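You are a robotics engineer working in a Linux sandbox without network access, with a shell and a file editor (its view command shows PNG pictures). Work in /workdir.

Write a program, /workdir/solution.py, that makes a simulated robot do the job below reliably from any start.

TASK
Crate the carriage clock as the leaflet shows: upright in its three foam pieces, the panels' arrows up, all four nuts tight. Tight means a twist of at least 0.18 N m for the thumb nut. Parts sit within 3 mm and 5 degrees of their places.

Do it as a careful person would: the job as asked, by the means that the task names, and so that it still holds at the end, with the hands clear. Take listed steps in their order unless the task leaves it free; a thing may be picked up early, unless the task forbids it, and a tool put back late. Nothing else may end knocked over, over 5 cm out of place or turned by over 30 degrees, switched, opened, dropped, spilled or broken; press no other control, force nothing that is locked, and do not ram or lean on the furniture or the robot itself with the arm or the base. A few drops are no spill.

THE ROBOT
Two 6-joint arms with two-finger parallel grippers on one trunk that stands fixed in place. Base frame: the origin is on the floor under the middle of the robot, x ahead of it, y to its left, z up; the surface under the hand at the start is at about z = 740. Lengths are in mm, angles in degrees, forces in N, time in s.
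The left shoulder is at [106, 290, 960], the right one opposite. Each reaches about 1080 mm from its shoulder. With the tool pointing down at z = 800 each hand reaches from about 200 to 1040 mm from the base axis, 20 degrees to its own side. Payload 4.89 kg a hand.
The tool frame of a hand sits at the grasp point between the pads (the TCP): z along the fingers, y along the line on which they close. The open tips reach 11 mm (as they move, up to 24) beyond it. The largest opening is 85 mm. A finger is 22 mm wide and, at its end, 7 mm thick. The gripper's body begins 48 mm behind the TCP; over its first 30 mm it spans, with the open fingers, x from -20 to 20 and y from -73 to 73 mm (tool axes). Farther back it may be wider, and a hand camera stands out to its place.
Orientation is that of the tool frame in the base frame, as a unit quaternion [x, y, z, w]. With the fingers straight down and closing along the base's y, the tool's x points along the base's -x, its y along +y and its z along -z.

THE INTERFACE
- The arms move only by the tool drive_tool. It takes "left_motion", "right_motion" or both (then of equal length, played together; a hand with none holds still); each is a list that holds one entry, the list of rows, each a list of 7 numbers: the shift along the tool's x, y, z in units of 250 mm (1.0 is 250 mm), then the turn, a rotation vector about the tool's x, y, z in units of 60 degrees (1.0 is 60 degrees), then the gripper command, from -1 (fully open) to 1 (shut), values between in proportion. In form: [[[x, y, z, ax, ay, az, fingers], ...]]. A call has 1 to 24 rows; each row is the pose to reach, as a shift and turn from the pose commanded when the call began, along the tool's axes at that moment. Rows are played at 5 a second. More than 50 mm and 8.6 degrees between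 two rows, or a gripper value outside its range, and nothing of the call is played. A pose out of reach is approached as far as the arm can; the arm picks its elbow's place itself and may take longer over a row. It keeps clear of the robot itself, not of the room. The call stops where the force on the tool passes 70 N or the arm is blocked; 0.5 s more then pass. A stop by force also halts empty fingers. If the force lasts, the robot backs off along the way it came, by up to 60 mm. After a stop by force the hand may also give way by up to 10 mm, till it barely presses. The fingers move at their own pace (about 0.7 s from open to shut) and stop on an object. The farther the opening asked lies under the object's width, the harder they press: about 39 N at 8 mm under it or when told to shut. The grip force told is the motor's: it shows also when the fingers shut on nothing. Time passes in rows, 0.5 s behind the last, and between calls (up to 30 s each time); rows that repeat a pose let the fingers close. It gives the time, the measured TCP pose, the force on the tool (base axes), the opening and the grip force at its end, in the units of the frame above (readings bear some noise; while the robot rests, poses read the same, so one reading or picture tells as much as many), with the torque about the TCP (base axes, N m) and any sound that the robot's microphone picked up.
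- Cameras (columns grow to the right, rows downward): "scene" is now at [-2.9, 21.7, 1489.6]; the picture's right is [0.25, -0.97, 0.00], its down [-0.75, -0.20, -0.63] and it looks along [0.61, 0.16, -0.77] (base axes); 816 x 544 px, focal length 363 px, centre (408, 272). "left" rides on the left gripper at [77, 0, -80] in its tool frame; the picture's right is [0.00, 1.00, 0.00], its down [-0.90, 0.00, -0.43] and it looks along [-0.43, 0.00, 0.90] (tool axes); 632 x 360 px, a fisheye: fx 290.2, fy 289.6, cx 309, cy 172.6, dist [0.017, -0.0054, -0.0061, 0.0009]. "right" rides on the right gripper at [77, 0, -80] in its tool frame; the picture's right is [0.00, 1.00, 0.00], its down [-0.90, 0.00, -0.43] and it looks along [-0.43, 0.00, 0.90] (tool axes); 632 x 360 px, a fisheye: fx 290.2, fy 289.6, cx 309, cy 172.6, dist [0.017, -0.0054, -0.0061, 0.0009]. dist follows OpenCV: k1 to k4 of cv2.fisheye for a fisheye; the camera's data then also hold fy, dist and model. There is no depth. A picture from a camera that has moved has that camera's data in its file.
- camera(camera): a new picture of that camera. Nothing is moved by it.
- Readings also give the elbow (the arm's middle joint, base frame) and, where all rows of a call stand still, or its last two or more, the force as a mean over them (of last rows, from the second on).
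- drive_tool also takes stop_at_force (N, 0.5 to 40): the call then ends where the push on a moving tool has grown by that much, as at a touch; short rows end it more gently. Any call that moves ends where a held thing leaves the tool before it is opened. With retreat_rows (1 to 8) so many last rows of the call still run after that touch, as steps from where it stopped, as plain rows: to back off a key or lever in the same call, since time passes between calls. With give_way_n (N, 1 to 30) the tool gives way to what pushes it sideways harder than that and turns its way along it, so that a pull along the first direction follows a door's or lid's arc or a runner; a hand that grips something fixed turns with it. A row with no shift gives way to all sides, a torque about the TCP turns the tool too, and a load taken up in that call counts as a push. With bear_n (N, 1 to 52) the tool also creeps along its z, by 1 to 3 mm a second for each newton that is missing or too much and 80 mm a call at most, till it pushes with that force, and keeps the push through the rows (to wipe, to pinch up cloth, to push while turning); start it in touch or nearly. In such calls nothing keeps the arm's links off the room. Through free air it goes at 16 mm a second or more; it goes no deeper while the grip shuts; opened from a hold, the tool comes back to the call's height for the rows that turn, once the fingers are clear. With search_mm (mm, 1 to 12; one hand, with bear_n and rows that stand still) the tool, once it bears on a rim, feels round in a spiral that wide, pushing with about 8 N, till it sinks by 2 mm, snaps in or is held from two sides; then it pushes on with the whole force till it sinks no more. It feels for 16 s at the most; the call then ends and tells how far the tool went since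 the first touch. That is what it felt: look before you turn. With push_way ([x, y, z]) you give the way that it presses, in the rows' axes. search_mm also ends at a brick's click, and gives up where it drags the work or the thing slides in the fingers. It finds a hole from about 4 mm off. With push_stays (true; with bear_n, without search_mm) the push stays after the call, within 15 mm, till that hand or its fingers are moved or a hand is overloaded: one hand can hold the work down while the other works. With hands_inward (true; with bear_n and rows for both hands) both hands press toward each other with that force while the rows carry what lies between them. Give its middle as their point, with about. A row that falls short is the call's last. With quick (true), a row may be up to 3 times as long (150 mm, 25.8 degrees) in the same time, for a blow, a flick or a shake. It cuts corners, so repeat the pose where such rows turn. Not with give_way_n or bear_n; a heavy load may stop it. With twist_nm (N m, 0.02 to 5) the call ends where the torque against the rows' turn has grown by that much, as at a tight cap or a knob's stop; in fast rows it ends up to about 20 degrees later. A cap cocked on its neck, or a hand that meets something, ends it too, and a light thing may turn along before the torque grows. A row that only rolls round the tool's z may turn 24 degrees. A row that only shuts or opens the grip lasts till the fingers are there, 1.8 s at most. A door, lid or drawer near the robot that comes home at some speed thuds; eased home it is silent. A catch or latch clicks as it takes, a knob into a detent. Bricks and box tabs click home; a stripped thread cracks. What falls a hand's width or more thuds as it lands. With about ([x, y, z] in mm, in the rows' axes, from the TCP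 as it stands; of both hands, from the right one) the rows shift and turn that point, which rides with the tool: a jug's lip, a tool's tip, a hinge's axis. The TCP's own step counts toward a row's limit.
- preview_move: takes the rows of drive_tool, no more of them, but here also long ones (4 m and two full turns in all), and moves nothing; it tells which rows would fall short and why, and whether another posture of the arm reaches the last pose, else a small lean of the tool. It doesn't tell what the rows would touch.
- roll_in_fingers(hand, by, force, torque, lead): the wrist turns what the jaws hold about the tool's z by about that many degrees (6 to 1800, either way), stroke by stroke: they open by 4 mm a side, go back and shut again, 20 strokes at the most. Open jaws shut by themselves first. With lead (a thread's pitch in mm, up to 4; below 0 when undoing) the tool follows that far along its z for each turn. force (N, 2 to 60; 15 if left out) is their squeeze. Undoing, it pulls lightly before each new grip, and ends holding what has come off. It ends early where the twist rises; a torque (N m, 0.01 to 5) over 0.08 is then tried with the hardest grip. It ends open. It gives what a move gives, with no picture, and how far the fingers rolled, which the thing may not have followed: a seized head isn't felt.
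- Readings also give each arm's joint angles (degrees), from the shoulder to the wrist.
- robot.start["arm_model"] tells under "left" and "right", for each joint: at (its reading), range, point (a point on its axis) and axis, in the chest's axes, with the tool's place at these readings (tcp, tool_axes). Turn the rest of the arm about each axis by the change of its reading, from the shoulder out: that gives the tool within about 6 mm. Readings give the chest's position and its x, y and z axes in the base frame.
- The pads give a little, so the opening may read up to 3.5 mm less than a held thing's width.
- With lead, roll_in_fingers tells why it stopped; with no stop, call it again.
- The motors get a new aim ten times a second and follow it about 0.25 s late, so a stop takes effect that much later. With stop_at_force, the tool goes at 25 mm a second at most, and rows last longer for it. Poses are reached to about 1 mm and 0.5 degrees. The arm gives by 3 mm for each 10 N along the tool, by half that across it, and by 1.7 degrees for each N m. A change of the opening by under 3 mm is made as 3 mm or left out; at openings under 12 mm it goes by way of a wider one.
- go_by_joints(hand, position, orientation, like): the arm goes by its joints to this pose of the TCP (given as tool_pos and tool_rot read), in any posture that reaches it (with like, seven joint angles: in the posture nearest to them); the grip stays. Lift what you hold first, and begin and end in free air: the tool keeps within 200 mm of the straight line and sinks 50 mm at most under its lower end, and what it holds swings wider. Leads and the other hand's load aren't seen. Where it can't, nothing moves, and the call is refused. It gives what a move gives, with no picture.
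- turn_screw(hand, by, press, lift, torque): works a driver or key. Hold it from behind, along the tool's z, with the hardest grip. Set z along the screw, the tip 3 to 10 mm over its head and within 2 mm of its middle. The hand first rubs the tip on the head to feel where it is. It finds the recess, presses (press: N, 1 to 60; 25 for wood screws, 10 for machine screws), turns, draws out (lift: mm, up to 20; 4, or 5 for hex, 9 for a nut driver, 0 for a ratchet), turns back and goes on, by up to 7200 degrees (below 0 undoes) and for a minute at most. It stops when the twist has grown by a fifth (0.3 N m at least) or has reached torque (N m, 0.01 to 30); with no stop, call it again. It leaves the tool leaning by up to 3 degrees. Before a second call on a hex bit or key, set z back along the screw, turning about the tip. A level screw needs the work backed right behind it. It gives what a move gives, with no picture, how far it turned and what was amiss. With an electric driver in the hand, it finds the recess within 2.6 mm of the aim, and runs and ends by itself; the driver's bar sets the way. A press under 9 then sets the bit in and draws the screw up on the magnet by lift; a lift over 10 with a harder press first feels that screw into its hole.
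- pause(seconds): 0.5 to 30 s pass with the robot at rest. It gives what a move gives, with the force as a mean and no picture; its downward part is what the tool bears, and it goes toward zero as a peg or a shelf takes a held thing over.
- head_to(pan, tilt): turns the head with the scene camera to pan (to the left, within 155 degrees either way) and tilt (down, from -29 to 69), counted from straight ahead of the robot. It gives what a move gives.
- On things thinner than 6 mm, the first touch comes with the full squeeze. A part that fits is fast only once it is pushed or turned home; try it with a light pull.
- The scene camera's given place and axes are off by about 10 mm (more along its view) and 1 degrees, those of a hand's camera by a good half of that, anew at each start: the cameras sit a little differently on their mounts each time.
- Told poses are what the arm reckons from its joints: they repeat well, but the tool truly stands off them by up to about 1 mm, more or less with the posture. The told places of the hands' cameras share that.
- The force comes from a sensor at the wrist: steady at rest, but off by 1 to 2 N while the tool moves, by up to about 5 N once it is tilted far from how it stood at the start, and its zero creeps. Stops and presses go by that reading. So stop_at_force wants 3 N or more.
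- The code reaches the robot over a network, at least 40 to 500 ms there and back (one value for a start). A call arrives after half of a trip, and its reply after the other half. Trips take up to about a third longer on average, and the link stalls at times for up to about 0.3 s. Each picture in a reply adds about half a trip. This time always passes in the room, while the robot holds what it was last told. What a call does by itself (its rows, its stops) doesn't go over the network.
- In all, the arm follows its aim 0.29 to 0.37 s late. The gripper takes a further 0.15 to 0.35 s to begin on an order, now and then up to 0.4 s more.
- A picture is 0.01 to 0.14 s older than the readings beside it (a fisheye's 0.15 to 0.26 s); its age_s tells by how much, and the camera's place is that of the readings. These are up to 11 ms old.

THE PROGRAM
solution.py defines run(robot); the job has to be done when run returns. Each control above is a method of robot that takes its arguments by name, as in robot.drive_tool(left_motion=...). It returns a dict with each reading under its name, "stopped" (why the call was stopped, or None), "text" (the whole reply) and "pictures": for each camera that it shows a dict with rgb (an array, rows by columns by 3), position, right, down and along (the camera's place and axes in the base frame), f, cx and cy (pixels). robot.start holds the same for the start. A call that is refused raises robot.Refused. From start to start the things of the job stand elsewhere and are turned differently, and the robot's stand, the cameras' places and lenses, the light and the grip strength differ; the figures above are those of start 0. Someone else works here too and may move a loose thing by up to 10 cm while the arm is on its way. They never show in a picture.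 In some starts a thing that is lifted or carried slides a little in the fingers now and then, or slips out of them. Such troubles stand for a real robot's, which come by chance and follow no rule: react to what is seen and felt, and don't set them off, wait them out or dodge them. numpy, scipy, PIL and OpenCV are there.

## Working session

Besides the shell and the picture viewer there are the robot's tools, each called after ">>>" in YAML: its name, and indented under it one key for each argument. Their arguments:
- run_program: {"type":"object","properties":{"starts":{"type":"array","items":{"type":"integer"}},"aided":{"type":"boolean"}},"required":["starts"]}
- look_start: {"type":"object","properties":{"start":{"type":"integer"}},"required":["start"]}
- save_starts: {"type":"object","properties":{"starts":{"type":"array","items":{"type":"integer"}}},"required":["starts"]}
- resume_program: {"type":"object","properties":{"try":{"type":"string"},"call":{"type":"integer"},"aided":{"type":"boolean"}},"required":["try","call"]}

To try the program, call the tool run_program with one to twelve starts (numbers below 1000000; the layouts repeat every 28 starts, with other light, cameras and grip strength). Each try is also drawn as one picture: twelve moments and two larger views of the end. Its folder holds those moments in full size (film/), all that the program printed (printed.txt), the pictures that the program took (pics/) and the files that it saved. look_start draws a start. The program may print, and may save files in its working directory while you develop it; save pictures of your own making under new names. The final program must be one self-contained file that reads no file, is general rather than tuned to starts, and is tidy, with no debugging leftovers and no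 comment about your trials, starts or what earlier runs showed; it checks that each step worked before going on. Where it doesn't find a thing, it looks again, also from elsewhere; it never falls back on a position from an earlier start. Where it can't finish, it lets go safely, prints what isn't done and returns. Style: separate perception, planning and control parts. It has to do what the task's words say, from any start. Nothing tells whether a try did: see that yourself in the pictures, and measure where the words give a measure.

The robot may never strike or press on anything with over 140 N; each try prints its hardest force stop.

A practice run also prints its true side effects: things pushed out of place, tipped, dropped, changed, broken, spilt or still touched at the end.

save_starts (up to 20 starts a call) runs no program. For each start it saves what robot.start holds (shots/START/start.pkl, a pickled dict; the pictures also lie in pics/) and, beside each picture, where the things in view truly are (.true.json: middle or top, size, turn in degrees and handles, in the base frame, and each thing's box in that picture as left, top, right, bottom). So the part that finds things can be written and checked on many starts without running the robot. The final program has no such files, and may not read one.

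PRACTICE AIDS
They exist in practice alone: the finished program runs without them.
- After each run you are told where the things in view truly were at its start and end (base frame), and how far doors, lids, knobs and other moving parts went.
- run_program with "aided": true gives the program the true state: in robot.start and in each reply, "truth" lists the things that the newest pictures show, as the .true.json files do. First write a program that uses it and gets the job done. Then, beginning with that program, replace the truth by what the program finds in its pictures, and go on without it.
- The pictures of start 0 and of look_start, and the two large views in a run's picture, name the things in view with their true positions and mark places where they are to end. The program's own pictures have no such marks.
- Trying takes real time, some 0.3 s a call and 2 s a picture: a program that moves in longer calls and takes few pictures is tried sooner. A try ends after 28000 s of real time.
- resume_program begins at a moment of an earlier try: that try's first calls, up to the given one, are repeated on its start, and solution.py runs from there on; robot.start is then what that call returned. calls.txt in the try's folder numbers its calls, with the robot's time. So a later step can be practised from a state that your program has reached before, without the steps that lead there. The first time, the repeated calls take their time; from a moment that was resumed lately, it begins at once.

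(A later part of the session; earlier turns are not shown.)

```bash
cd /workdir; cat src/j_job.py
```

```text
from i_control import *


# ======================================================================
# Control: the job
# ======================================================================

PARKED = {"left": tool_pose((400, 700, 1080)), "right": tool_pose((400, -700, 1080))}
SURVEY_ROWS = ((400, 5), (510, 20), (640, 15), (780, 0))     # x and lean of the tool
SURVEY_Z, SURVEY_APART = 1060.0, 560.0
BEFORE_DIAL = tool_pose((0, -45, 190), 90)      # in the base's frame
THREAD_PITCH, NUT_TORQUE = 1.0, 0.3
MOST_ATTEMPTS = 12      # at one slot
MOST_TWIST = 2.8        # of a post on its rod
MOST_TIP = 3.5          # of a part in the fingers, on its way in
GROOVE_PECKS = (0, 1.1, -1.1, 0, 2.2, -2.2, 3.3, -3.3)       # across a groove, which has 1 mm to spare each way


class Setback(Exception):
    """A step that did not work; with a place, things there have to be looked for anew."""

    def __init__(self, reason, place=None):
        super().__init__(reason)
        self.place = place


class Unfinished(Exception):
    """A step that did not work in several attempts."""


class Job:
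    """Packs the crate, one hand at a time."""

    def __init__(self, robot):
        self.link = Link(robot)
        self.arms = {side: Arm(self.link, side) for side in PARKED}
        self.scene = Scene()
        self.planner = Planner(self.scene, {side: arm.chain for side, arm in self.arms.items()})
        self.slots = leaflet()
        self.arm = None         # the one at work
        self.surveys = 0

    @property
    def to_do(self):
        filled = [part.slot for part in self.scene.packed()]
        return [slot for slot in self.slots if slot not in filled]

    @property
    def side(self):
        return self.arm and self.arm.side

    def run(self):
        self.scene.begin(self.survey())
        self.search_bench("base")
        self.search_bench("post", rounds=1)
        attempts = Counter()
        while self.to_do:
            slot = self.to_do[0]
            if attempts[slot] == MOST_ATTEMPTS:
                raise Unfinished(f"the {slot.kind} could not be put in")
            if slot.kind == "top" and not attempts[slot]:
                self.square_posts()
            attempts[slot] += 1
            try:
                self.pack(slot)
            except Setback as setback:
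                print(f"{slot.kind}: {setback}")
                self.recover(setback, slot.kind)

    def finish(self):
        """Let go of what is held, and take the hands clear."""
        with contextlib.suppress(Setback, self.link.robot.Refused):
            if self.arm and self.arm.load:
                self.put_back()
            self.park()

    # ---------------------------------------------------------------- moving about

    def park(self):
        if self.arm:
            self.travel(PARKED[self.arm.side])
            self.arm = None

    def work_with(self, side):
        """Bring one arm to work with the other out of its way, and let it see for itself where the crate is."""
        if self.arm is not self.arms[side]:
            self.park()
            self.arm = self.arms[side]
            self.travel(self.planner.within_reach(side, tool_pose(self.scene.base.T[:3, 3] + (-40, 0, 230))))
            self.see_crate()

    def travel(self, goal):
        """Go over everything to a tool pose; the way down to it stops at a touch."""
        arm = self.arm
        for _ in range(3):
            points = [arm.tool] + self.planner.route(arm.side, arm.tool, goal, arm.load)
            down = points[-2][2, 3] > goal[2, 3] + 1 and np.linalg.norm((goal - points[-2])[:2, 3]) < 3
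            stopped = arm.move(*points[1:len(points) - down]) or down and arm.touch((goal, 40), force=5)
            if not stopped:
                return
            if stopped == FELL_SHORT:
                arm.rise(70)
                arm.unwind()
            elif LOAD_LEFT not in stopped:
                arm.rise(30)
                break
            if arm.load:
                self.see_load()
        raise Setback("the way was blocked", arm.tool[:3, 3])

    # ---------------------------------------------------------------- looking

    def survey(self):
        """Both hands take pictures all over the bench, each time from other places."""
        self.park()
        shift, heading = ((0, 0), (-100, 50), (50, -50))[self.surveys % 3]
        self.surveys += 1
        views = {arm: [] for arm in self.arms.values()}
        for column, y in enumerate((600, 390, 180)):
            for x, lean in SURVEY_ROWS[::-1 if column % 2 else 1]:
                paths = {}
                for arm, offset, sign in zip(views, (0, -SURVEY_APART), (1, -1)):
                    tool = tool_pose((x, y + offset + shift, SURVEY_Z), sign * heading, (0, lean, 0))
                    paths[arm] = arm.legs([self.planner.within_reach(arm.side, tool)])[0]
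                self.link.drive(paths)
                for arm in views:
                    views[arm].append(arm.look())
        self.link.drive({arm: arm.legs([PARKED[arm.side]])[0] for arm in views})
        return list(views.values())

    def search_bench(self, kind, rounds=3):
        """Survey the bench anew while things of a kind are missing."""
        for _ in range(rounds):
            if self.scene.lacking(kind):
                self.scene.search(sum(self.survey(), []), kind if kind != "base" else None)
        if not self.scene.base:
            raise Unfinished("the crate's base was not found")

    def look_around(self, place):
        """Pictures of a place from several sides."""
        views = []
        for heading, back, z in ((0, -50, 1010), (-80, 50, 1000), (-40, 90, 1020), (0, 40, 970), (40, 90, 1020), (80, 50, 1000)):
            tool = at_height(tool_pose(place, heading) @ pose((back, 0, 0)), z + 70 * bool(self.arm.load))
            self.travel(self.planner.within_reach(self.arm.side, at_most(tool, self.planner.front)))
            views.append(self.arm.look())
        return views

    def see_crate(self, view=None):
        """Find out where the crate stands; tells whether one view was enough."""
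        if self.scene.track_crate([view or self.arm.look()], self.arm.load):
            return True
        views = self.look_around(self.scene.base.T[:3, 3])
        if not self.scene.track_crate(views, self.arm.load) and not self.scene.find_crate(views):
            raise Setback("the crate is not where it was")
        return False

    def see_load(self):
        """Find out how the held part lies in the fingers."""
        arm, hold = self.arm, HOLDS[self.arm.load.kind]
        view = arm.look()
        worth = self.scene.track_load(arm.load, view, hold.soft)
        if not (worth > GONE if hold.soft else abs(arm.opening - hold.width) < 4):
            kind, arm.load = arm.load.kind, None
            arm.set_opening(hold.openings[0])
            raise Setback(f"the {kind} left the fingers", arm.tool[:3, 3])
        return view

    # ---------------------------------------------------------------- handling

    def fetch(self, plan):
        """Go to a part, look at it closely, take it and lift it."""
        self.work_with(plan.side)
        self.approach(plan)
        self.take(plan)
        self.lift(plan)

    def approach(self, plan):
        arm, part, views = self.arm, plan.part, []
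        arm.ask_opening(plan.opening_in)
        self.travel(backed(plan.pick, HOVERS[0]))
        for hover in HOVERS:
            planned = plan.pick
            if views and arm.touch((backed(planned, hover), 40)):
                self.draw_back(plan, f"something lies over the {part.kind}")
            views.append(arm.look())
            seen = self.scene.track_crate(views) if part.sits_on else self.scene.track(part, views) > SEEN
            if not seen or self.scene.rules_out(part, views[-1]):
                self.draw_back(plan, f"the {part.kind} is not where it was")
            if max(gap(planned, plan.pick)) > 6:
                arm.move(backed(arm.tool, HOVERS[0] + 5 - hover), step=15)
                raise Setback(f"the {part.kind} lies otherwise than planned")

    def take(self, plan):
        arm, part, hold = self.arm, plan.part, HOLDS[plan.part.kind]
        arm.touch((backed(plan.pick, 30), 6), (backed(plan.pick, 12), 20), (plan.pick, 3))
        short = twist_between(plan.pick, arm.tool)
        note("  short", short)  # dev
        if np.linalg.norm(short[:3]) > 4:
            self.draw_back(plan, f"the fingers did not get to the {part.kind}")
        arm.set_opening(hold.width if hold.soft else 0)
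        if abs(arm.opening - hold.width) > 4:
            arm.set_opening(plan.opening_in)
            self.draw_back(plan, f"the fingers did not close on the {part.kind}")
        in_hand = inv(plan.grasp.T @ twist_pose(short * (1, 0, 1, 0, 1, 0)))
        arm.load = Body(part.kind, in_hand, True, HELD_SHAPES.get(part.kind))
        self.taken_from = arm.tool @ in_hand

    def lift(self, plan):
        """Lift what was taken over everything, unless something else hangs on it."""
        arm, part, start = self.arm, plan.part, self.arm.tool
        in_rack = part.kind == "panel" and set_down(part.kind, part.T[None])[1][0]
        free = stood_up(part.T) @ inv(part.T) @ start if in_rack else shifted(start, self.planner.way_out(part))
        over = self.planner.lifted(arm.side, free, arm.load, Skyline(self.scene.without(part)))
        way = [(free, 2)] * (gap(start, free)[0] > 1) + [(shifted(free, UP * 40) if over is None else over, 30)]
        stopped = arm.touch(*way, force=HOLDS[part.kind].lift)
        if stopped and stopped != FELL_SHORT and LOAD_LEFT not in stopped:
            arm.touch((start, 4), force=8)
            arm.set_opening(plan.opening_in)
            arm.load = None
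            self.draw_back(plan, f"the {part.kind} is caught")
        self.scene.bodies.remove(part)
        self.see_load()

    def draw_back(self, plan, reason):
        """Take the open hand away from a part, which is then looked for anew and taken otherwise."""
        self.planner.failed_picks.append(plan.pick)
        behind = -(inv(plan.pick) @ self.arm.tool)[2, 3]
        self.arm.move(backed(self.arm.tool, np.clip(HOVERS[0] - behind, 5, 70)), step=15)
        raise Setback(reason, plan.part.centre)

    def let_go(self, opening):
        """Open the hand and lift it off; gives the part as a body of the scene."""
        arm = self.arm
        part = Body(arm.load.kind, arm.tool @ arm.load.T)
        arm.set_opening(opening)
        arm.load = None
        self.scene.bodies.append(part)
        arm.move(shifted(arm.tool, UP * 25), shifted(arm.tool, UP * 60), step=15)
        return part

    def stand_on_bench(self, plan):
        arm = self.arm
        self.travel(shifted(plan.goal @ inv(arm.load.T), UP * 25))
        self.see_load()
        goal = plan.goal @ inv(arm.load.T)
        arm.touch((shifted(goal, UP * 10), 5), (shifted(goal, -UP * 6), 1.5), force=3)
        note("  stands", (arm.tool - goal)[:3, 3])  # dev
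        part = self.let_go(plan.opening_out)
        part.T = set_down(part.kind, plan.goal[None])[0][0]

    def put_back(self):
        """Return the held part to where it was taken."""
        arm = self.arm
        goal = self.taken_from @ inv(arm.load.T)
        arm.move(*self.planner.route(arm.side, arm.tool, shifted(goal, UP * 60), arm.load))
        arm.touch((shifted(goal, UP * 12), 20), (shifted(goal, -UP * 3), 1.5))
        self.let_go(HOLDS[arm.load.kind].openings[-1])

    # ---------------------------------------------------------------- putting in

    def aim(self, plan, in_slot=pose()):
        """The tool's pose when the held part is in its slot, or at a pose in the slot's frame."""
        slot = plan.slot
        return self.scene.base.T @ shifted(slot.T, (*slot.bias, 0)) @ in_slot @ plan.goal @ inv(self.arm.load.T)

    def line_up(self, plan):
        """Bring the held part from over the rods to just over its slot, by pictures that show both."""
        arm, slot = self.arm, plan.slot
        self.travel(shifted(self.aim(plan), UP * (slot.over_rods + 22)))
        for look in range(4):
            view = self.see_load()
            if slot.kind != "top" and not self.see_crate(view):
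                self.travel(shifted(self.aim(plan), UP * (slot.over_rods + 22)))
                continue
            goal = shifted(self.aim(plan), UP * (slot.entry + 11))
            off = np.linalg.norm((goal - arm.tool)[:2, 3]) + gap(goal, arm.tool)[1]
            note("  off", off, (goal - arm.tool)[:3, 3])  # dev
            if abs(arm.tool[2, 3] - goal[2, 3]) < 5 and (off < 2.5 or look >= 2):
                return
            if arm.touch((at_height(goal, max(arm.tool[2, 3] - 3, goal[2, 3] + 6)), 4), (goal, 40), force=5):
                arm.rise(20)
                break
        self.see_load()
        raise Setback(f"something is in the {slot.kind}'s way", self.scene.base.T[:3, 3])

    def lower(self, slot, goal):
        """Lower the held part, slowly at first and past each ledge; tells how far over the goal it stopped."""
        arm, end = self.arm, slot.release or -2.5
        level = arm.tool[2, 3] - goal[2, 3]
        for rim in (level, *slot.ledges, 2):
            over, under = np.clip((rim + 4, rim - 4 - slot.push / 3), end, level)
            stretches = (shifted(goal, UP * over), 40), (shifted(goal, UP * under), 1.5)
            if under < level and arm.touch(*stretches, force=slot.push):
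                break
            level = under
        note("  height", arm.tool[2, 3] - goal[2, 3])  # dev
        return arm.tool[2, 3] - goal[2, 3]

    def slide_in(self, plan, goal):
        """Lower the held part to its seat, pecking round for the way where it sticks; tells whether it got there."""
        arm, slot, stuck_at = self.arm, plan.slot, math.inf
        for _ in range(10):
            if self.lower(slot, goal) < slot.near:
                return True
            self.see_load()
            goal = at_height(goal, self.aim(plan)[2, 3])
            height = arm.tool[2, 3] - goal[2, 3]
            if height < slot.near:
                return True
            if gap(goal, self.aim(plan))[1] > MOST_TIP:
                return False
            if height > stuck_at - 1.5:
                bottom = max(height - 3 - slot.push / 2, -2.5)
                ways = [shifted(goal, self.scene.base.T[:3, :3] @ aside + UP * bottom) for aside in slot.asides]
                found = arm.peck(ways, slot.push, 1.5, height - bottom - 2.5)
                if found is None:
                    return height < slot.near + 4
                goal, height = at_height(ways[found], goal[2, 3]), math.inf
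            stuck_at = height
        return False

    def start_panel(self, plan):
        """Feel one lower corner of a panel into its groove, then the other; gives the tool's pose at the seat."""
        arm, top = self.arm, plan.slot.entry
        end = min((1, -1), key=lambda end: self.planner.awkward(arm.side, self.aim(plan, panel_by_corner(end, 0, 0, top, 6))))

        def by_corner(*where):
            return self.aim(plan, panel_by_corner(end, *where))

        arm.touch((by_corner(-2, 0, top + 4, 6), 2.5))
        first = arm.peck([by_corner(-2, aside, top - 5, 6) for aside in GROOVE_PECKS], 3.5, 0.7, 2)
        if first is None:
            return None
        aside = GROOVE_PECKS[first]
        arm.touch((by_corner(0.1, aside, top - 5, 4), 1.2), force=7)
        ways = [(0.1 + 0.15 * k, aside, top - 12, 4, across / 2) for k, across in enumerate(GROOVE_PECKS)]
        second = arm.peck([by_corner(*way) for way in ways], 3.5, 0.7, 2)
        if second is None:
            return None
        outward, swing = ways[second][0] / 2, ways[second][4]
        arm.touch((by_corner(outward, aside, top - 12, 0, swing), 1.5), force=plan.slot.push)
        return by_corner(outward, aside, 0, 0, swing)

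    def start_nut(self, slot, goal):
        """Set a nut on its rod, feeling round for it where it bears; tells whether it got on."""
        arm = self.arm
        self.lower(slot, goal)
        for width in (2, 3, 4):
            if arm.tool[2, 3] - goal[2, 3] > 10:
                arm.feel_in(width)
        return arm.tool[2, 3] - goal[2, 3] <= 10

    def insert(self, plan):
        """Bring the held part to its seat, or as near to it as it goes if it can't be drawn out again."""
        arm, slot = self.arm, plan.slot
        for _ in range(2):
            self.line_up(plan)
            goal = self.start_panel(plan) if slot.kind == "panel" else self.aim(plan)
            if goal is not None and (self.start_nut(slot, goal) if slot.kind == "nut" else self.slide_in(plan, goal)):
                return
            over = at_height(arm.tool, self.aim(plan)[2, 3] + slot.over_rods + 22)
            if all(arm.touch((over, 20), force=slot.push + 3) for _ in range(4)):
                return
        raise Setback(f"the {slot.kind} did not go in", self.scene.base.T[:3, 3])

    def run_down(self):
        """Turn a nut that sits on its rod until it is tight; tells whether it got so."""
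        arm = self.arm
        for call in range(5):
            reply = arm.roll(1080, THREAD_PITCH, NUT_TORQUE)
            if TIGHT in (reply["stopped"] or ""):
                return True
            if not call:
                arm.rise(2.5)
        return False

    def check(self, part, slot):
        """Look whether a part that was let go sits in its slot; in doubt, from several sides."""
        scene, views = self.scene, [self.arm.look()]
        if slot.kind == "clock":
            self.travel(self.planner.within_reach(self.side, scene.base.T @ BEFORE_DIAL))
            views.append(self.arm.look())
        if not (scene.seat(part, slot, views) or scene.seat(part, slot, views + self.look_around(scene.base.centre))):
            slot.widen()
            raise Setback(f"the {slot.kind} does not sit right", scene.base.centre)

    # ---------------------------------------------------------------- the steps

    def choose(self, slot):
        """The next move toward filling a slot; what lies in the crate is taken out first."""
        if not self.scene.loose(slot.kind):
            self.search_bench(slot.kind, rounds=1)
        parts, inside = self.scene.loose(slot.kind), self.planner.in_the_way()
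        if not parts:
            raise Setback(f"no {slot.kind} was found")
        others, own = [part for part in inside if part not in parts], [part for part in inside if part in parts]
        plan = (others and self.planner.by_way_of_bench(others, self.side)[1]
                or own and self.planner.next_move(own, slot, self.side)
                or self.planner.next_move(parts, slot, self.side))
        if not plan:
            self.scene.doubt(parts[0])
            raise Setback(f"no way was found to take the {slot.kind}", parts[0].centre)
        return plan

    def pack(self, slot):
        """One attempt at filling a slot, or one move on the way to that."""
        plan = self.choose(slot)
        self.fetch(plan)
        if not plan.slot:
            self.stand_on_bench(plan)
            return
        self.insert(plan)
        fast = slot.kind != "nut" or self.run_down()
        part = self.let_go(plan.opening_out)
        if not fast:
            raise Setback("the nut does not get tight", part.centre)
        self.check(part, slot)
        if slot.kind == "collar":
            self.centre_collar(1.0)

    def straighten(self, plan, lift):
        """Take hold of a packed part that is a little off its place, and set it right."""
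        self.work_with(plan.side)
        arm, part = self.arm, plan.part
        self.approach(plan)
        note("  straighten", twist_between(part.slot.T, part.T))  # dev
        self.take(plan)
        part.T = part.slot.T
        goal, arm.load = part.world @ inv(arm.load.T), None
        arm.move(shifted(arm.tool, UP * lift), shifted(goal, UP * lift), goal, step=2)
        arm.set_opening(plan.opening_in)
        arm.rise(70)

    def centre_collar(self, allowed):
        """Move a collar that juts out so far that the posts may catch on it."""
        for collar in self.scene.packed("collar") * 3:
            note("  overhang", overhang(collar), twist_between(collar.slot.T, collar.T))  # dev
            plan = overhang(collar) > allowed and self.planner.in_place(collar, self.side)
            if not plan:
                return
            with contextlib.suppress(Setback):
                self.straighten(plan, lift=6)
                self.see_crate()

    def square_posts(self):
        """Turn back the posts that the panels have twisted on their rods."""
        for _ in range(5):
            with contextlib.suppress(Setback):
                self.scene.track_crate(self.look_around(self.scene.base.T[:3, 3]))
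                post = max(self.scene.packed("post"), key=twist)
                note("  twists", np.array([twist_between(p.slot.T, p.T)[5] for p in self.scene.packed("post")]))  # dev
                plan = twist(post) > MOST_TWIST and self.planner.in_place(post, self.side)
                if not plan:
                    return
                self.straighten(plan, lift=0)

    def recover(self, setback, kind):
        """Free the hand, and look anew at the place where a step failed; a shifted cradle means starting over."""
        scene = self.scene
        if self.arm and self.arm.load:
            self.put_back()
        if setback.place is not None:
            with contextlib.suppress(Setback):
                self.work_with(self.planner.side_for(setback.place, self.side))
                views = self.look_around(setback.place)
                at_crate = np.linalg.norm((setback.place - scene.base.centre)[:2]) < 120 and scene.track_crate(views)
                scene.search(views, kind)
                if at_crate and scene.cradle_shifted(views):
                    scene.unpack(*scene.packed())
                elif at_crate and kind == "post":
                    self.centre_collar(0.5)


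def run(robot):
    job = Job(robot)
    try:
        job.run()
    except Exception as trouble:
        print(f"Stopped: {trouble}.")
        if not isinstance(trouble, Unfinished): print(traceback.format_exc()[-1500:])  # dev
    job.finish()
    print("Not done: " + ", ".join(slot.kind for slot in job.to_do) if job.to_do else "The clock is crated.")
```

```bash
cd /workdir; cat src/h_planner.py src/g_grasps.py
```

```text
from g_grasps import *


# ======================================================================
# Planning: which hand takes which part, and along what route
# ======================================================================

HOVERS = (95.0, 42.0)       # how far behind a grasp the hand stops to look
HEADROOM = 15.0
MOST_LEAN = 62.0


class Skyline:
    """The height of the bodies over the bench, a little widened."""

    def __init__(self, bodies, widen=20):
        self.heights = np.full((130, 200), TABLE_Z)
        for body in bodies:
            corners, covered = body.corners, np.zeros(self.heights.shape, np.uint8)
            cv2.fillConvexPoly(covered, cv2.convexHull(np.int32(self._cells(corners)[::-1]).T.copy()), 1)
            self.heights = np.maximum(self.heights, covered * corners[:, 2].max())
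        self.heights = ndimage.maximum_filter(self.heights, 2 * (widen // 10) + 1)

    def _cells(self, points):
        return tuple(np.clip(np.rint(points[..., k] / 10).astype(int) + first, 0, size - 1)
                     for k, first, size in ((0, 0, 130), (1, 100, 200)))

    def rise(self, points, floor=TABLE_Z):
        """By how much points have to rise to be over everything."""
        return float((np.maximum(self.heights[self._cells(points)], floor) - points[..., 2]).max())


@dataclass(eq=False)
class Plan:
    """One hand takes a part and puts it into its slot, or, with no slot, upright on the bench."""
    side: str
    part: Body
    grasp: Grasp
    goal: np.ndarray = None     # the part's pose at the end, in the frame of the slot or the base frame
    slot: Slot = None
    opening_in: int = 0
    opening_out: int = 0

    @property
    def pick(self):
        return self.part.world @ self.grasp.T


def at_height(tool, z):
    return shifted(tool, UP * (z - tool[2, 3]))


def at_most(tool, x):
    return shifted(tool, (min(0.0, x - tool[0, 3]), 0, 0))


def righted(tool, share):
    """A tool pose with only a share of its lean."""
    return tool_pose(tool[:3, 3], heading_of(tool), share * lean_of(tool))


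def strain(tool):
    """How awkward a tool pose is: best is straight down, with the camera on the robot's side."""
    lean = math.degrees(math.acos(np.clip(-tool[2, 2], -1, 1)))
    return math.inf if lean > MOST_LEAN else (lean / 25) ** 2 + (heading_of(tool) / 90) ** 2


def cheapest(options, judge, limit=math.inf):
    """Of (cost, option) pairs, the one whose cost is least once the judge has added to it."""
    best, chosen = limit, None
    for cost, option in sorted(options, key=lambda pair: pair[0]):
        if cost >= best:
            break
        total = cost + judge(option)
        if total < best:
            best, chosen = total, option
    return best, chosen


class Planner:
    """Chooses grasps and routes for the scene as it is known."""

    def __init__(self, scene, chains):
        self.scene, self.chains = scene, chains
        self.failed_picks = []
        self._stations = {}

    @property
    def front(self):
        """Behind this x stand leaflets and other tall things: a hand goes there only straight ahead."""
        return self.scene.base.T[0, 3] if self.scene.base else 550.0

    @staticmethod
    def side_for(place, busy):
        """The arm that looks at a place: the one at work, unless that has to reach far across."""
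        return busy if busy and abs(place[1]) < 200 else "left" if place[1] > 0 else "right"

    def within_reach(self, side, tool):
        """A tool pose, drawn toward the arm's own side of the bench until the arm reaches it."""
        chain = self.chains[side]
        way = unit((chain.home - tool[:3, 3]) * (1, 1, 0))
        for distance in range(0, 500, 20):
            if chain.solve(shifted(tool, way * distance)) is not None:
                return shifted(tool, way * distance)
        return None

    @staticmethod
    def clear_height(skyline, tools, load, floor=TABLE_Z):
        """The height of the TCP at which the hand and its load pass over everything in some poses."""
        points = hand_shape(60).points[::5]
        if load:
            points = np.vstack([points, apply(load.T, load.shape.points[::4]), apply(load.T, load.shape.hull)])
        return skyline.rise(place_all(np.array([at_height(tool, 0) for tool in tools]), points), floor) + HEADROOM

    def lifted(self, side, tool, load, skyline):
        """The pose over a tool pose from which the hand can come forward; None if it is out of reach."""
        way = leg(tool, at_most(tool, self.front), 0, 20)
        for floor in (TABLE_Z + 110, TABLE_Z):
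            over = at_height(tool, max(tool[2, 3], self.clear_height(skyline, way, load, floor)))
            if self.chains[side].solve(over) is not None:
                return over
        return None

    def way_out(self, part):
        """The shift that takes a part beside the crate from under its edge; none if it can rise straight up."""
        base, crate = self.scene.base, [self.scene.base] + self.scene.packed()
        if np.abs(apply(inv(base.T), part.centre)[:2]).max() > base.shape.bounds[1, 0]:
            for shift in np.outer(range(0, 60, 10), unit((part.centre - base.centre) * (1, 1, 0)) + 0.1 * UP):
                if all(clearance(part.shape, shifted(part.world, shift + UP * height), crate, 2.0) > 1
                       for height in range(20, 180, 10)):
                    return shift
        return np.zeros(3)

    def route(self, side, start, goal, load):
        """Waypoints from one tool pose to another: up, forward, across, back and down."""
        chain, skyline = self.chains[side], Skyline(self.scene.bodies)
        if np.linalg.norm((goal - start)[:2, 3]) < 12 and gap(start, goal)[1] < 6:
            return [at_height(goal if goal[2, 3] < start[2, 3] else start, max(start[2, 3], goal[2, 3])), goal]
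        first, last = (self.lifted(side, tool, load, skyline) for tool in (start, goal))
        first, last = start if first is None else first, goal if last is None else last
        routes = []
        for inset, share in itertools.product(range(0, 200, 40), (1, 0.5, 0)):
            a, b = (at_most(righted(tool, share), self.front - inset) for tool in (first, last))
            across = leg(a, b, chain.turn_between(a, b), 20)
            if share < 1:
                across += leg(first, a, 0, 20) + leg(b, last, 0, 20)
            z = self.clear_height(skyline, across, load, TABLE_Z + 110)
            a, b = at_height(a, max(z, a[2, 3])), at_height(b, max(z, b[2, 3]))
            rise, sink = (at_height(tool, over[2, 3]) if share < 1 or tool[0, 3] <= self.front - inset else tool
                          for tool, over in ((first, a), (last, b)))
            points = [start]
            for point in (rise, a, b, sink, goal):
                if max(gap(points[-1], point)) > 0.5:
                    points.append(point)
            routes.append((chain.misses(points), points[1:] or [goal]))
            if not routes[-1][0]:
                break
        return min(routes, key=lambda route: route[0])[1]

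    def station(self, side, part, grasp, tools):
        """What it costs to have the hand at a grasp and on the way there, and the opening to have."""
        key = side, part, np.round(tools[0], 2).tobytes()
        if key not in self._stations:
            others, load = self.scene.without(part), Body(part.kind, inv(grasp.T), True)
            cost, opening = self.cramp(tools, HOLDS[part.kind], others)
            if math.isfinite(cost):
                cost += self.stretch(side, tools, load, others)
            if math.isfinite(cost):
                cost += self.snag(tools[0], HOLDS[part.kind], others)
            self._stations[key] = cost, opening
        return self._stations[key]

    @staticmethod
    def cramp(tools, hold, others):
        """The cost of too little room for the open hand, and the opening at which it is least."""
        best = (math.inf, 0)
        for opening in hold.openings:
            hand = hand_shape(opening)
            room = clearance(hand, tools[0], others, 6.0 if hold.soft else min(6.0, (opening - hold.width) / 2))
            if room > -2 and apply(tools[0], hand.hull)[:, 2].min() > TABLE_Z + 0.5:
                room = min(clearance(hand, tool, others, room) for tool in tools[1:])
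                best = min(best, (0.1 * (6 - room) ** 2 + 8 * max(0.0, 1 - room), opening), key=lambda b: b[0])
            if room >= 4:
                break
        return best

    @staticmethod
    def snag(tool, hold, others):
        """The cost of what the shut fingers may catch on, at a grasp and straight over it."""
        room = 3.0
        for height in (0, 12, 28, 50, 80):
            room = clearance(hand_shape(hold.width), shifted(tool, UP * height), others, room)
            if room < -0.5:
                return math.inf
        return (3 - room) ** 2

    def burden(self, part):
        """The cost of what lies on a part."""
        room = min(clearance(part.shape, shifted(part.world, UP * height), self.scene.without(part), -1.0)
                   for height in (10, 25, 50))
        return 3 * (-1 - room)

    def stretch(self, side, tools, load, others):
        """Infinite where the arm can't get to a grasp and away with the load; else the cost of clutter there."""
        chain = self.chains[side]
        joints = chain.solve(tools[0])
        if joints is None or chain.solve(tools[-2]) is None or self.lifted(side, tools[0], load, Skyline(others)) is None:
            return math.inf
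        wrist = chain.wrist_points(joints)
        if Skyline(others, 50).rise(wrist) > -WRIST_RADIUS:
            return math.inf
        clutter = self.scene.clutter[np.linalg.norm(self.scene.clutter - tools[0][:3, 3], axis=1) < 400]
        near_hand = box_distance(apply(inv(tools[0]), clutter), hand_shape(40).solids) < 12
        near_wrist = cKDTree(wrist).query(clutter)[0] < WRIST_RADIUS + 10
        return min((near_hand | near_wrist).sum() / 25, 6.0)

    def judge_pick(self, plan):
        tools = [backed(plan.pick, distance) for distance in (0, 15, 28, *HOVERS[::-1])]
        cost, plan.opening_in = self.station(plan.side, plan.part, plan.grasp, tools + [shifted(tools[-1], UP * 45)])
        alike = [np.abs(tools[0] - pick)[:3] < (0.3, 0.3, 0.3, 10) for pick in self.failed_picks]
        return cost + 6 * sum(test.all() for test in alike)

    def judge_place(self, plan):
        frame = shifted(self.scene.base.T @ plan.slot.T, UP * plan.slot.release) if plan.slot else pose()
        place = frame @ plan.goal @ plan.grasp.T
        tools = [shifted(place, UP * height) for height in (0, 15, 40, 60)]
        cost, plan.opening_out = self.station(plan.side, plan.part, plan.grasp, tools)
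        return cost

    def awkward(self, side, tool):
        return strain(tool) + self.chains[side].stretch(tool)

    def picks(self, parts, busy):
        """Every way to take one of some parts in which the hand doesn't lean too far, with a first cost."""
        self._stations = {}
        burdens = {part: self.burden(part) for part in parts}
        for side, part in itertools.product(self.chains, parts):
            for grasp in grasps(part.kind):
                cost = grasp.cost + self.awkward(side, part.world @ grasp.T) + 0.7 * (side != busy)
                cost += burdens[part] - min(burdens.values())
                if math.isfinite(cost):
                    yield cost, Plan(side, part, grasp)

    def straight_in(self, parts, slot, busy):
        """The best way to take one of some parts and put it into a slot, and its cost."""
        options, target = [], self.scene.base.T @ slot.T
        for cost, plan in self.picks(parts, busy):
            if abs(plan.grasp.lean) <= (0 if slot.kind == "nut" else 30) and plan.grasp.plain:
                for turn in symmetries(slot.kind):
                    more = abs(plan.grasp.lean) / 4 + 1.5 * self.awkward(plan.side, target @ turn @ plan.grasp.T)
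                    options.append((cost + more, replace(plan, goal=turn, slot=slot)))

        def judge(plan):
            cost = self.judge_pick(plan)
            return cost + self.judge_place(plan) if math.isfinite(cost) else cost

        return cheapest(options, judge)

    def free_spots(self, part, count=14):
        """Places for a part on the bench, with room round them and in easy reach of both arms, with their costs."""
        half = part.shape.bounds[1, :2]
        radius = np.linalg.norm(half)
        spots = self.scene.bare_spots(radius + 12)
        room = np.min([box_distance(apply(inv(body.world), spots), body.shape.bounds[None])
                       for body in self.scene.without(part)], 0)
        costs = np.linalg.norm((spots[:, :2] - (540, 0)) / (150, 250), axis=1) + 100 / np.clip(room - radius, 6, 70)
        costs += np.maximum(spots[:, 0] - self.front - 40, 0) / 4
        costs[room < half.min() + 12] = np.inf
        chosen = []
        for k in np.argsort(costs)[:np.isfinite(costs).sum()]:
            if len(chosen) < count and all(np.linalg.norm(spots[k] - spots[j]) > 35 for j in chosen):
                chosen.append(k)
        return [(costs[k], spots[k]) for k in chosen]

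    def put_down(self, plan, spots):
        """The best place to stand a part that is taken as planned, and its cost."""
        options = []
        for extra, rest in resting_poses(plan.part.kind):
            if math.isfinite(strain(rest @ plan.grasp.T)):
                for (cost, spot), yaw in itertools.product(spots, range(0, 360, 30)):
                    goal = flat_pose(*spot, yaw) @ rest
                    cost += extra + self.awkward(plan.side, goal @ plan.grasp.T)
                    options.append((cost, replace(plan, goal=goal, slot=None)))

        def judge(option):
            others = self.scene.without(plan.part)
            return self.judge_place(option) if clearance(plan.part.shape, option.goal, others) > 10 else math.inf

        return cheapest(options, judge)

    def by_way_of_bench(self, parts, busy):
        """The best way to stand one of some parts on the bench, to be taken anew, and its cost."""
        whole, spots = {}, {part: self.free_spots(part) for part in parts}
        parts = [part for part in parts if spots[part]]

        def least_to_come(plan):
            return (plan.grasp.lean / 25) ** 2 + spots[plan.part][0][0]

        def judge(plan):
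            cost = self.judge_pick(plan)
            if math.isfinite(cost):
                more, whole[plan] = self.put_down(plan, spots[plan.part])
                cost += more - least_to_come(plan)
            return cost

        cost, plan = cheapest([(cost + least_to_come(plan), plan) for cost, plan in self.picks(parts, busy)], judge)
        return cost, whole.get(plan)

    def next_move(self, parts, slot, busy):
        """A plan that brings one of some parts into a slot, or nearer to it; None if there is none."""
        upright = 0.55 if slot.kind == "panel" else 0.96
        cost, plan = self.straight_in([part for part in parts if abs(part.world[2, 2]) > upright], slot, busy)
        if cost > 20 and slot.kind != "panel":
            other_cost, other = self.by_way_of_bench(parts, busy)
            if other_cost + 10 < cost:
                cost, plan = other_cost, other
        self.cost = cost  # dev
        return plan

    def in_place(self, part, busy):
        """The best way to take hold of a packed part, a post beside the panels in its grooves; None if there is none."""
        options = []
        for (cost, plan), aside in itertools.product(self.picks([part], busy), (-17, 17) if part.kind == "post" else (0,)):
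            if plan.grasp.plain and abs(plan.grasp.lean) <= 30:
                T = shifted(plan.grasp.T, aside * np.cross(plan.grasp.T[:3, 1], UP))
                options.append((cost, replace(plan, grasp=replace(plan.grasp, T=T))))
        return cheapest(options, self.judge_pick)[1]

    def in_the_way(self):
        """The loose parts that lie in or on the base."""
        inside = Body("room", self.scene.base.T, shape=Shape([block(166, 166, DECK_Z - 4, ROD_TOP_Z)]))
        return [part for part in self.scene.bodies if part.kind in HOLDS and not part.sits_on
                and clearance(part.shape, part.T, [inside]) < 3]
from f_reach import *


# ======================================================================
# Planning: the leaflet's steps, and the ways to hold each part
# ======================================================================

@dataclass(eq=False)
class Slot:
    """A part's place in the base's frame, whose y points away from the robot."""
    kind: str
    T: np.ndarray
    ledges: tuple                 # the heights over its seat at which the part may meet a rim, from the top down
    play: tuple = (3.0, 5.0)      # how far off and turned it may sit, so that the next parts still fit
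    bias: tuple = (0.0, 0.0)      # where to aim within its play
    push: float = 4.0             # the force that slides it in
    release: float = 0.0          # the height at which it is let go, where the fingers can't follow it
    near: float = 3.0             # a stop no higher than this over its seat is the seat

    @property
    def entry(self):
        return self.ledges[0]

    @property
    def over_rods(self):
        """The height over its seat at which the part is level with the rods' ends."""
        return ROD_TOP_Z - self.T[2, 3] - SHAPES[self.kind].bounds[0, 2]

    def widen(self):
        """Ask a little less of the next attempt."""
        self.play = np.minimum(np.multiply(self.play, 1.15), Slot.play)

    @property
    def asides(self):
        """Shifts at which a part that sticks may find its way; those away from the foam come first."""
        outward = math.degrees(math.atan2(self.T[1, 3], self.T[0, 3]))
        rings = ((1.5, (0, 60, -60, 120, -120, 180)), (2.8, (30, -30, 90, -90, 150, -150)))
        return [rot_z(outward + angle) @ (radius, 0, 0) for radius, angles in rings for angle in angles]


def leaflet():
    """The places in the leaflet's order; of like ones, those far from the robot come first."""
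    corners = [(k, *ROD_XY[k]) for k in (3, 2, 0, 1)]
    sides = [(0, ROD_OFFSET, 0), (-ROD_OFFSET, 0, 90), (ROD_OFFSET, 0, 90), (0, -ROD_OFFSET, 0)]
    return [Slot("cradle", flat_pose(0, 0, DECK_Z), (10,), (1.2, 0.9)),
            Slot("clock", flat_pose(0, 0, 38), (22,), near=12),
            Slot("collar", flat_pose(0, 0, 60), (53, 45), (1.4, 1.0), release=7, near=10),
            *[Slot("post", flat_pose(x, y, 81, 90 * k), (146, 88, 34, 8), bias=0.4 * np.sign((x, y)), push=7)
              for k, x, y in corners],
            *[Slot("panel", flat_pose(x, y, DECK_Z, yaw), (110, 88, 34), (2.5, 2.5), push=6) for x, y, yaw in sides],
            Slot("pad", flat_pose(0, 0, 114), (22,), release=2, near=5),
            Slot("top", flat_pose(0, 0, 136), (36,)),
            *[Slot("bar", flat_pose(0, y, 142), (30,)) for y in (ROD_OFFSET, -ROD_OFFSET)],
            *[Slot("nut", flat_pose(x, y, 154), (18,)) for _, x, y in corners]]


def panel_by_corner(end, outward, aside, height, tilt, swing=0.0):
    """A panel's pose in its slot's frame, given by one lower corner: the other one is raised by the tilt."""
    corner = pose((end * SHAPES["panel"].bounds[1, 0], 0, 0))
    return corner @ pose((end * outward, aside, height), rot_z(swing) @ rot_y(end * tilt)) @ inv(corner)


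@dataclass
class Hold:
    """How a kind of part is taken. Foam is held from inside its holes, so that it keeps its shape."""
    width: float          # the opening while it is held
    openings: tuple       # on the way in and out
    top: float            # the height of the face that the fingers reach over
    depths: tuple         # and how far they do
    turns: tuple          # directions of the closing axis
    leans: tuple = (0, 15, 30)
    slides: tuple = (0,)  # along the part, from its middle
    shallow: tuple = (0,)  # of a leaning hand: toward its own side of the part
    soft: bool = False
    lift: float = 4.0     # a pull that lifts it, and nothing that it may hang on


QUARTERS, HALVES, ANY_TURN = (0, 90, 180, 270), (0, 180), tuple(range(0, 360, 15))
HOLDS = {
    "cradle": Hold(41, (15,), 34, (17,), QUARTERS, soft=True, lift=5.5),
    "collar": Hold(41, (20,), 54, (13, 7), QUARTERS, soft=True, lift=5.5),
    "pad": Hold(77, (58,), 20, (10,), (90, 270), (0, 15), soft=True, lift=5.5),
    "clock": Hold(48, (68, 58), 67, (30, 45), QUARTERS, (0, 15, 30, 45), shallow=(0, 10), lift=7.0),
    "post": Hold(30, (48, 38), 55, (19, 35, 50, 66), QUARTERS, (0, 10, 20, 30, 40, 50, 60, 75, 90),
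                 shallow=(0, 7, 15)),
    "panel": Hold(6, (22, 14), 109, (19,), HALVES, (0, 10, 20, 30), (0, -20, 20)),
    "top": Hold(18, (36,), 20, (12.5,), HALVES, lift=5.0),
    "bar": Hold(24, (42, 32, 30), 12, (10, 7), HALVES, slides=(0, -25, 25)),
    "nut": Hold(27, (44, 35), NUT_HEIGHT, (13.5, 10), ANY_TURN, (0, 15, 30, 45), shallow=(0, 4)),
}


def symmetries(kind):
    """The turns that leave a part looking the same."""
    if kind == "post":
        return [pose(), END_OVER_END]
    turns = {"clock": (0,), "top": (0,), "cradle": QUARTERS, "collar": QUARTERS, "nut": ANY_TURN[::2]}
    return [pose(rot=rot_z(turn)) for turn in turns.get(kind, HALVES)]


def resting_poses(kind):
    """How a part can be left on the bench, each with a cost: upright, or on its side on the way to that."""
    shape = SHAPES[kind]
    turns = [(0, pose())] + [(0, END_OVER_END)] * (kind == "post")
    if kind in ("post", "clock", "nut"):
        turns += [(14, pose(rot=rot_y(90) @ rot_z(roll))) for roll in (ANY_TURN if kind == "nut" else QUARTERS)]
    turns = [(cost, T @ pose(-shape.centre)) for cost, T in turns]
    return [(cost, shifted(T, -UP * apply(T, shape.hull)[:, 2].min())) for cost, T in turns]


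@dataclass(eq=False)
class Grasp:
    """The tool's pose in a part's frame."""
    T: np.ndarray
    lean: float
    cost: float
    plain: bool       # over the part's middle and not too deep, as fits into the crate


@lru_cache(maxsize=None)
def grasps(kind):
    """The hand may lean about its closing axis, so the pads always lie flat on the part."""
    hold, part, found = HOLDS[kind], Body(kind, pose()), []
    leans = sorted({sign * lean for lean in hold.leans for sign in (1, -1)})
    for lean, depth, slide, shallow in itertools.product(leans, hold.depths, hold.slides, hold.shallow):
        if shallow and abs(lean) < 30:
            continue
        pad_z = hold.top - depth + 10 * math.cos(math.radians(lean)) + 11 * abs(math.sin(math.radians(lean)))
        pads = tool_pose((slide + shallow * np.sign(lean), 0, pad_z), 0, (0, lean, 0))
        cost = abs(slide) / 15 + shallow / 6 + (lean / 35) ** 2 * (depth == hold.depths[0])
        cost += 4 * (depth < hold.depths[0])
        for turn in hold.turns:
            T = flat_pose(0, 0, 0, turn) @ backed(pads, tip_reach(hold.width) - 10)
            if clearance(hand_shape(hold.openings[-1]), T, [part]) > (-2 if hold.soft else 2.5):
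                found.append(Grasp(T, lean, cost, depth <= hold.depths[0] and not shallow))
    if kind == "post":
        found += [replace(grasp, T=END_OVER_END @ grasp.T) for grasp in found]
    if kind == "nut":       # from below, for one that lies upside down
        found += [replace(grasp, T=pose((0, 0, 21), rot_x(180)) @ grasp.T, plain=False)
                  for grasp in found if abs(grasp.lean) == hold.leans[-1]]
    return found
```

```bash
cd /workdir; cat src/e_scene.py; cat dev/tundo.py
```

```text
from d_finding import *


# ======================================================================
# Perception: what is known about the bench
# ======================================================================

BENCH_GRID = (np.arange(300.0, 800, 10), np.arange(-500.0, 700, 10))
LARGE_KINDS = ("base", "cradle", "collar", "pad", "clock", "top", "bar")
SEEN, GONE = 0.40, 0.27     # merits of a body that a close view confirms, and rules out
SOME_COLOUR = 0.35          # the share of its colour that a known body still shows in shade or glare
SEATED = (0.6, 0.6, 0.02, 0.02, 0.02, 1.5)      # the play of a part in the crate
LYING = (2, 2, 2, 2, 2, 2)

# How a held part may lie otherwise than thought, in the tool's axes.
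FIRM = (0.3, 0.1, 0.01, 0.01, 0.01, 0.01)
SANK = (0.7, 0.2, 2.5, 0.3, 0.1, 0.3)
SLID = (2, 0.3, 3, 0.4, 0.6, 0.5)
TIPPED = (2, 0.3, 3, 0.4, 3, 0.5)
FLOATING = (1.5, 0.4, 4, 0.4, 1.5, 0.6)


def in_tool_axes(body, spread):
    """The covariance of a held body's pose."""
    back = inv(body.T)
    carry = block_diag(back[:3, :3], back[:3, :3])
    carry[:3, 3:] = np.radians(np.cross(back[:3, 3], back[:3, :3].T).T)
    return carry @ np.diag(np.square(spread)) @ carry.T


def twist(part):
    """By how much a packed part is turned on its seat."""
    return gap(part.slot.T, part.T)[1]


def overhang(part):
    """How far a packed part juts out of its place, at the worst corner."""
    return np.abs(apply(part.T, part.shape.hull) - apply(part.slot.T, part.shape.hull))[:, :2].max()


def strays(part):
    """How far a packed part is off its seat, as a share of its play."""
    off = np.abs(twist_between(part.slot.T, part.T))
    return max(off[:2].max() / part.slot.play[0], off[5] / part.slot.play[1])


class Scene:
    """The bodies on the bench and in the crate, clutter that is none of them, and where the bench is bare."""

    def __init__(self):
        self.bodies = []
        self.doubted = []
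        self.clutter = np.zeros((0, 3))
        self.bare = np.zeros([len(axis) for axis in BENCH_GRID], bool)

    @property
    def base(self):
        return next((body for body in self.bodies if body.kind == "base"), None)

    def loose(self, kind):
        return [body for body in self.bodies if body.kind == kind and not body.sits_on]

    def packed(self, *kinds):
        return [body for body in self.bodies if body.sits_on and (body.kind in kinds or not kinds)]

    def lacking(self, kind):
        return LOOKS[kind].count - sum(body.kind == kind for body in self.bodies)

    def without(self, *bodies):
        return [body for body in self.bodies if body not in bodies]

    def begin(self, views_by_hand):
        """Calibrate the hands' cameras on a first survey, and find what it shows."""
        pads, views = [], sum(views_by_hand, [])
        for own in views_by_hand:
            pads += calibrate_on_fingers(own)
            calibrate_tint(own)
        finder = Finder(views)
        finder.add_missing(self.bodies, LARGE_KINDS, SURE)
        free = {**{view.mount: MOUNT_SPREAD for view in views}, **{body: RESTING for body in self.bodies}}
        fit(free, views, fixed=pads, arm_spread=ARM_SPREAD, reaches=(4, 3, 2))
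        self._find(finder)
        self._map(finder)

    def search(self, views, wanted=None):
        """Bring the loose things up to date with new views; a wanted kind is sought lying anyhow, too."""
        finder = Finder(views, list(self.doubted))
        for body in [body for body in self.bodies if body.kind != "base" and not body.sits_on]:
            near, look = best_views(body, views, 4), LOOKS[body.kind]
            if sum(shown_share(body, view, self.bodies) > 0.4 for view in near) >= 3:
                if finder.settle(body, self.bodies, SOME_COLOUR, 0.1 * bool(look.mark)) < SEEN - look.doubt:
                    self.doubt(body)
        self._find(finder)
        if wanted:
            finder.add_missing(self.bodies, [wanted], LIKELY, anyhow=True)
        self.clutter = self._unexplained(self.clutter)

    def doubt(self, body):
        """Drop a body, until it is found anew."""
        self.bodies.remove(body)
        self.doubted.append(body)

    def _find(self, finder):
        had_base = self.base
        for least in (SURE, LIKELY):
            finder.add_missing(self.bodies, LOOKS, least)
        if self.base and not had_base or not self.packed():
            self._face_robot()

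    def _face_robot(self):
        """The base looks the same from four sides: its front is the side that faces the robot."""
        if self.base:
            off = -90 - yaw_of(self.base.T)
            self.base.T = self.base.T @ pose(rot=rot_z(off - wrap(off, 90)))

    def _unexplained(self, points):
        return points[inside_share(points[:, None], self.bodies, 9.0) == 0]

    def _map(self, finder):
        lengths = np.linalg.norm(finder.lines[:, 1] - finder.lines[:, 0], axis=1)
        points = np.concatenate([np.linspace(*line, int(length / 6) + 2) for line, length in zip(finder.lines, lengths)]
                                + [np.zeros((0, 3))])
        points = self._unexplained(points[points[:, 2] > TABLE_Z + 15])
        self.clutter = points[cKDTree(points).query_ball_point(points, 15, return_length=True) > 9]
        spots = grid_points(*BENCH_GRID, [TABLE_Z])
        hits, seen = np.zeros(len(spots)), np.zeros(len(spots))
        for view in finder.views:
            cells = view.cells(view.project(spots))
            shown = view.clear[cells] & (np.linalg.norm(spots[:, :2] - view.camera[:2, 3], axis=1) < 280)
            shown[shown] = ~hidden(spots[shown], view, self.bodies)
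            hits, seen = hits + (view.mask("mat")[cells] & shown), seen + shown
        covered = inside_share(spots[:, None], self.bodies, 10.0) > 0
        self.bare = ndimage.binary_closing(((hits > 0.6 * seen) | covered).reshape(self.bare.shape))

    def bare_spots(self, radius):
        """Points of the bench that have nothing but the job's things within a radius."""
        room = ndimage.distance_transform_edt(self.bare, sampling=10.0)
        return grid_points(*BENCH_GRID, [TABLE_Z])[room.ravel() > radius]

    def track(self, part, views):
        """Refit a part to close views, if they show it there or nearby; tells its merit."""
        level, kept = set_down(part.kind, part.T[None])
        kept = kept[0] and not part.sits_on and part.T[2, 2] > 0
        spread = np.minimum(LOOKS[part.kind].spread if kept else LYING, 3)
        start, tried = part.T, []
        for width in (0, 1, 4):
            part.T = level[0] if kept else start
            if width:
                climb(part, views, np.where(spread < 2, spread, spread * width), (1.0, 0.5, 0.25, 0.12), 500)
            fit({part: spread}, views, self.bodies, reaches=(6, 4, 3, 2))
            tried.append((merit(part, views, self.bodies, SOME_COLOUR) - LOOKS[part.kind].doubt * bool(width), part.T))
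            if tried[-1][0] > 0.73 - LOOKS[part.kind].doubt:
                break
        worth, found = max(tried, key=lambda t: t[0])
        part.T = found if worth > SEEN else start
        if worth > SEEN and part.kind == "post" and abs(part.world[2, 2]) > 0.9:
            turn_right_way(part, views, self.bodies, 0.04 if part.sits_on else 0.0)
        elif part.kind == "clock" and part.sits_on:
            turn_right_way(part, views, self.bodies, -0.2)      # the dial has to show
        note("  track", part.kind, [round(t[0], 2) for t in tried], twist_between(start, part.T))  # dev
        return worth

    def rules_out(self, part, view):
        fit({}, [view], self.bodies, [part], reaches=())
        return merit(part, [view], self.bodies, SOME_COLOUR) < GONE

    @staticmethod
    def slips(load, view):
        """Guesses at how a held part lies, each with its spread and with the merit that it has to gain."""
        start, doubt, down = load.T, LOOKS[load.kind].doubt, -view.tool[2, :3]
        if load.kind in ("panel", "clock"):       # the one shows too few edges, the other too many reflections
            gain = doubt + LOOKS[load.kind].gleam
            return [(start, FIRM, 0)] + [(shifted(start, drop * down), SANK, gain) for drop in (0, 4, 8)]
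        slips = grid_points((0, -5, 5, -10, 10), (0, -5, 5, 10), (0, -6, 6, -12, 12, -20, 20))
        pivot = pose((0, 0, tip_reach(view.opening) - 10))
        tipped = pivot @ poses(slips[:, [0, 0, 1]] * (1, 0, 1), spin(slips[:, 2:] * (0, 1, 0))) @ inv(pivot) @ start
        slid = poses(np.outer(np.r_[-30:-5, 8:28], down), np.eye(3)) @ start
        tipped, slid = (stack[np.argsort(-edge_votes(load.shape, view.tool @ stack, view, 400)[0])]
                        for stack in (tipped, slid))
        return [(start, FIRM, 0), (start, SLID, doubt / 2), (shifted(start, 5 * down), SLID, doubt),
                (start, TIPPED, doubt + 0.04), (slid[0], SLID, doubt + 0.04),
                *[(T, TIPPED, doubt + 0.06) for T in tipped[:4]]]

    def track_load(self, load, view, floating):
        """Refit a held part, which keeps its place unless the view shows that it slid; tells its merit."""
        start, doubt, tried = load.T, LOOKS[load.kind].doubt, []
        for load.T, spread, handicap in self.slips(load, view):
            fit({load: in_tool_axes(load, FLOATING if floating else spread)}, [view], self.bodies,
                reaches=(10, 6, 3, 2) if handicap else (5, 3, 2))
            tried.append((merit(load, [view], self.bodies, SOME_COLOUR) - handicap, load.T))
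            if len(tried) == 4 and max(worth for worth, _ in tried) > 0.75 - 2 * doubt:
                break
        worth, found = max(tried, key=lambda t: t[0])
        load.T = found if worth > GONE else start
        note("  load", load.kind, np.round([t[0] for t in tried], 2), twist_between(pose(), found @ inv(start)))  # dev
        return worth

    def stays(self, part, views):
        """Whether the views show a packed part where it is thought to be; if not, it goes where it seems to be."""
        seated, worth, doubt = part.T, merit(part, views, self.bodies, SOME_COLOUR), LOOKS[part.kind].doubt
        elsewhere = self.track(part, views) > worth + doubt + 0.04 and gap(seated, part.T)[0] > 2.5
        elsewhere |= gap(seated, part.T)[1] > 45
        note("  seated", part.kind, round(worth, 2), elsewhere, twist_between(part.slot.T, seated))  # dev
        if worth < SEEN - doubt or elsewhere:
            return False
        part.T = seated
        return True

    def seat(self, part, slot, views):
        """Count a part as packed if the views show it in its slot, else as loose where it seems to be."""
        part.T, part.slot, part.sits_on = slot.T, slot, self.base
        self.track_crate(views)
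        if self.stays(part, views) and strays(part) < 1 and not self.cradle_shifted(views):
            return True
        self.unpack(part)
        return False

    def cradle_shifted(self, views):
        """Whether the cradle has been pushed so far aside that it will be in the way of the posts."""
        if self.packed("post") or not self.packed("cradle"):
            return False
        cradle = self.packed("cradle")[0]
        seated = cradle.T
        if self.packed("collar") or self.stays(cradle, views) or strays(cradle) < 2.5:
            cradle.T = seated
        return strays(cradle) > 1.6

    @staticmethod
    def unpack(*parts):
        for part in parts:
            part.T, part.sits_on = part.world, None

    def track_crate(self, views, load=None):
        """Refit the base and what is packed on it; tells whether the views show them there or nearby."""
        base, packed = self.base, self.packed()
        crate, others = [base] + packed, self.bodies + ([load] if load else [])
        base.T = flat_pose(*base.T[:2, 3], TABLE_Z, yaw_of(base.T))
        start, tried = [base.T] + [blend(part.slot.T, part.T, 0.5) for part in packed], []
        for width in (0, 1, 4):
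            for body, T in zip(crate, start):
                body.T = T
            if width:
                climb(base, views, np.multiply((4, 4, 0, 0, 0, 2), width), (1.0, 0.5, 0.25, 0.12), 400,
                      self.packed("post", "top", "bar"))
            free = {base: (2, 2, 0.5, 0.08, 0.08, 1), **{part: SEATED for part in packed}}
            matches = fit(free, views, others, reaches=(5, 3, 2))
            votes = np.concatenate([match.agreement() for match in matches] + [np.zeros(10)])
            tried.append((votes.mean() - 0.02 * width, [body.T for body in crate]))
            if tried[0][0] > 0.58:
                break
        worth, found = max(tried, key=lambda t: t[0])
        for body, T in zip(crate, found if worth > SEEN else start):
            body.T = T
        note("  crate", [round(t[0], 2) for t in tried], len(votes), twist_between(start[0], found[0]))  # dev
        return worth > SEEN

    def find_crate(self, views):
        """Look for a crate that has been moved far; tells whether it was found."""
        base = self.base
        for found in Finder(views).find("base", 1, self.without(base, *self.packed()), LIKELY - 0.1):
            off = yaw_of(base.T) - yaw_of(found.T)
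            base.T = found.T @ pose(rot=rot_z(off - wrap(off, 90)))
            return True
        return False
from sets import *
from h_planner import *
def scene_of(st):
    s=Scene(); s.bodies=[Body(k,T) for k,T,_ in st['bodies']]; s.clutter,s.bare=st['clutter'],st['bare']
    for b,(_,_,on) in zip(s.bodies,st['bodies']): b.sits_on=s.base if on else None
    for b,sl in zip(s.packed(),leaflet()): b.slot=sl
    z=st['start']; return s,Planner(s,{h:Chain(z['arm_model'][h],pose(z['chest position'],np.transpose(z['chest axes']))) for h in ('left','right')})
if __name__=='__main__':
  for d in RUNS[int(sys.argv[1])::2]:
    s,P=scene_of(state(d,'03')); s.unpack(*s.packed()); out=[]; t0=time.time(); slot=leaflet()[0]
    for k in range(3):
        parts,inside=s.loose('cradle'),P.in_the_way(); others=[p for p in inside if p not in parts]
        if others: c,plan=P.by_way_of_bench(others,'left')
        else: plan=P.next_move(parts,slot,'left'); c=P.cost
        if not plan: out.append('NONE'); break
        out.append('%s c%.0f l%d o%d %s'%(plan.part.kind,c,plan.grasp.lean,plan.opening_in,'slot' if plan.slot else np.int_(plan.goal[:3,3])))
        if not plan.slot: plan.part.T=plan.goal
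    print(d[-2:],'%.0fs'%(time.time()-t0),out,flush=True)
```

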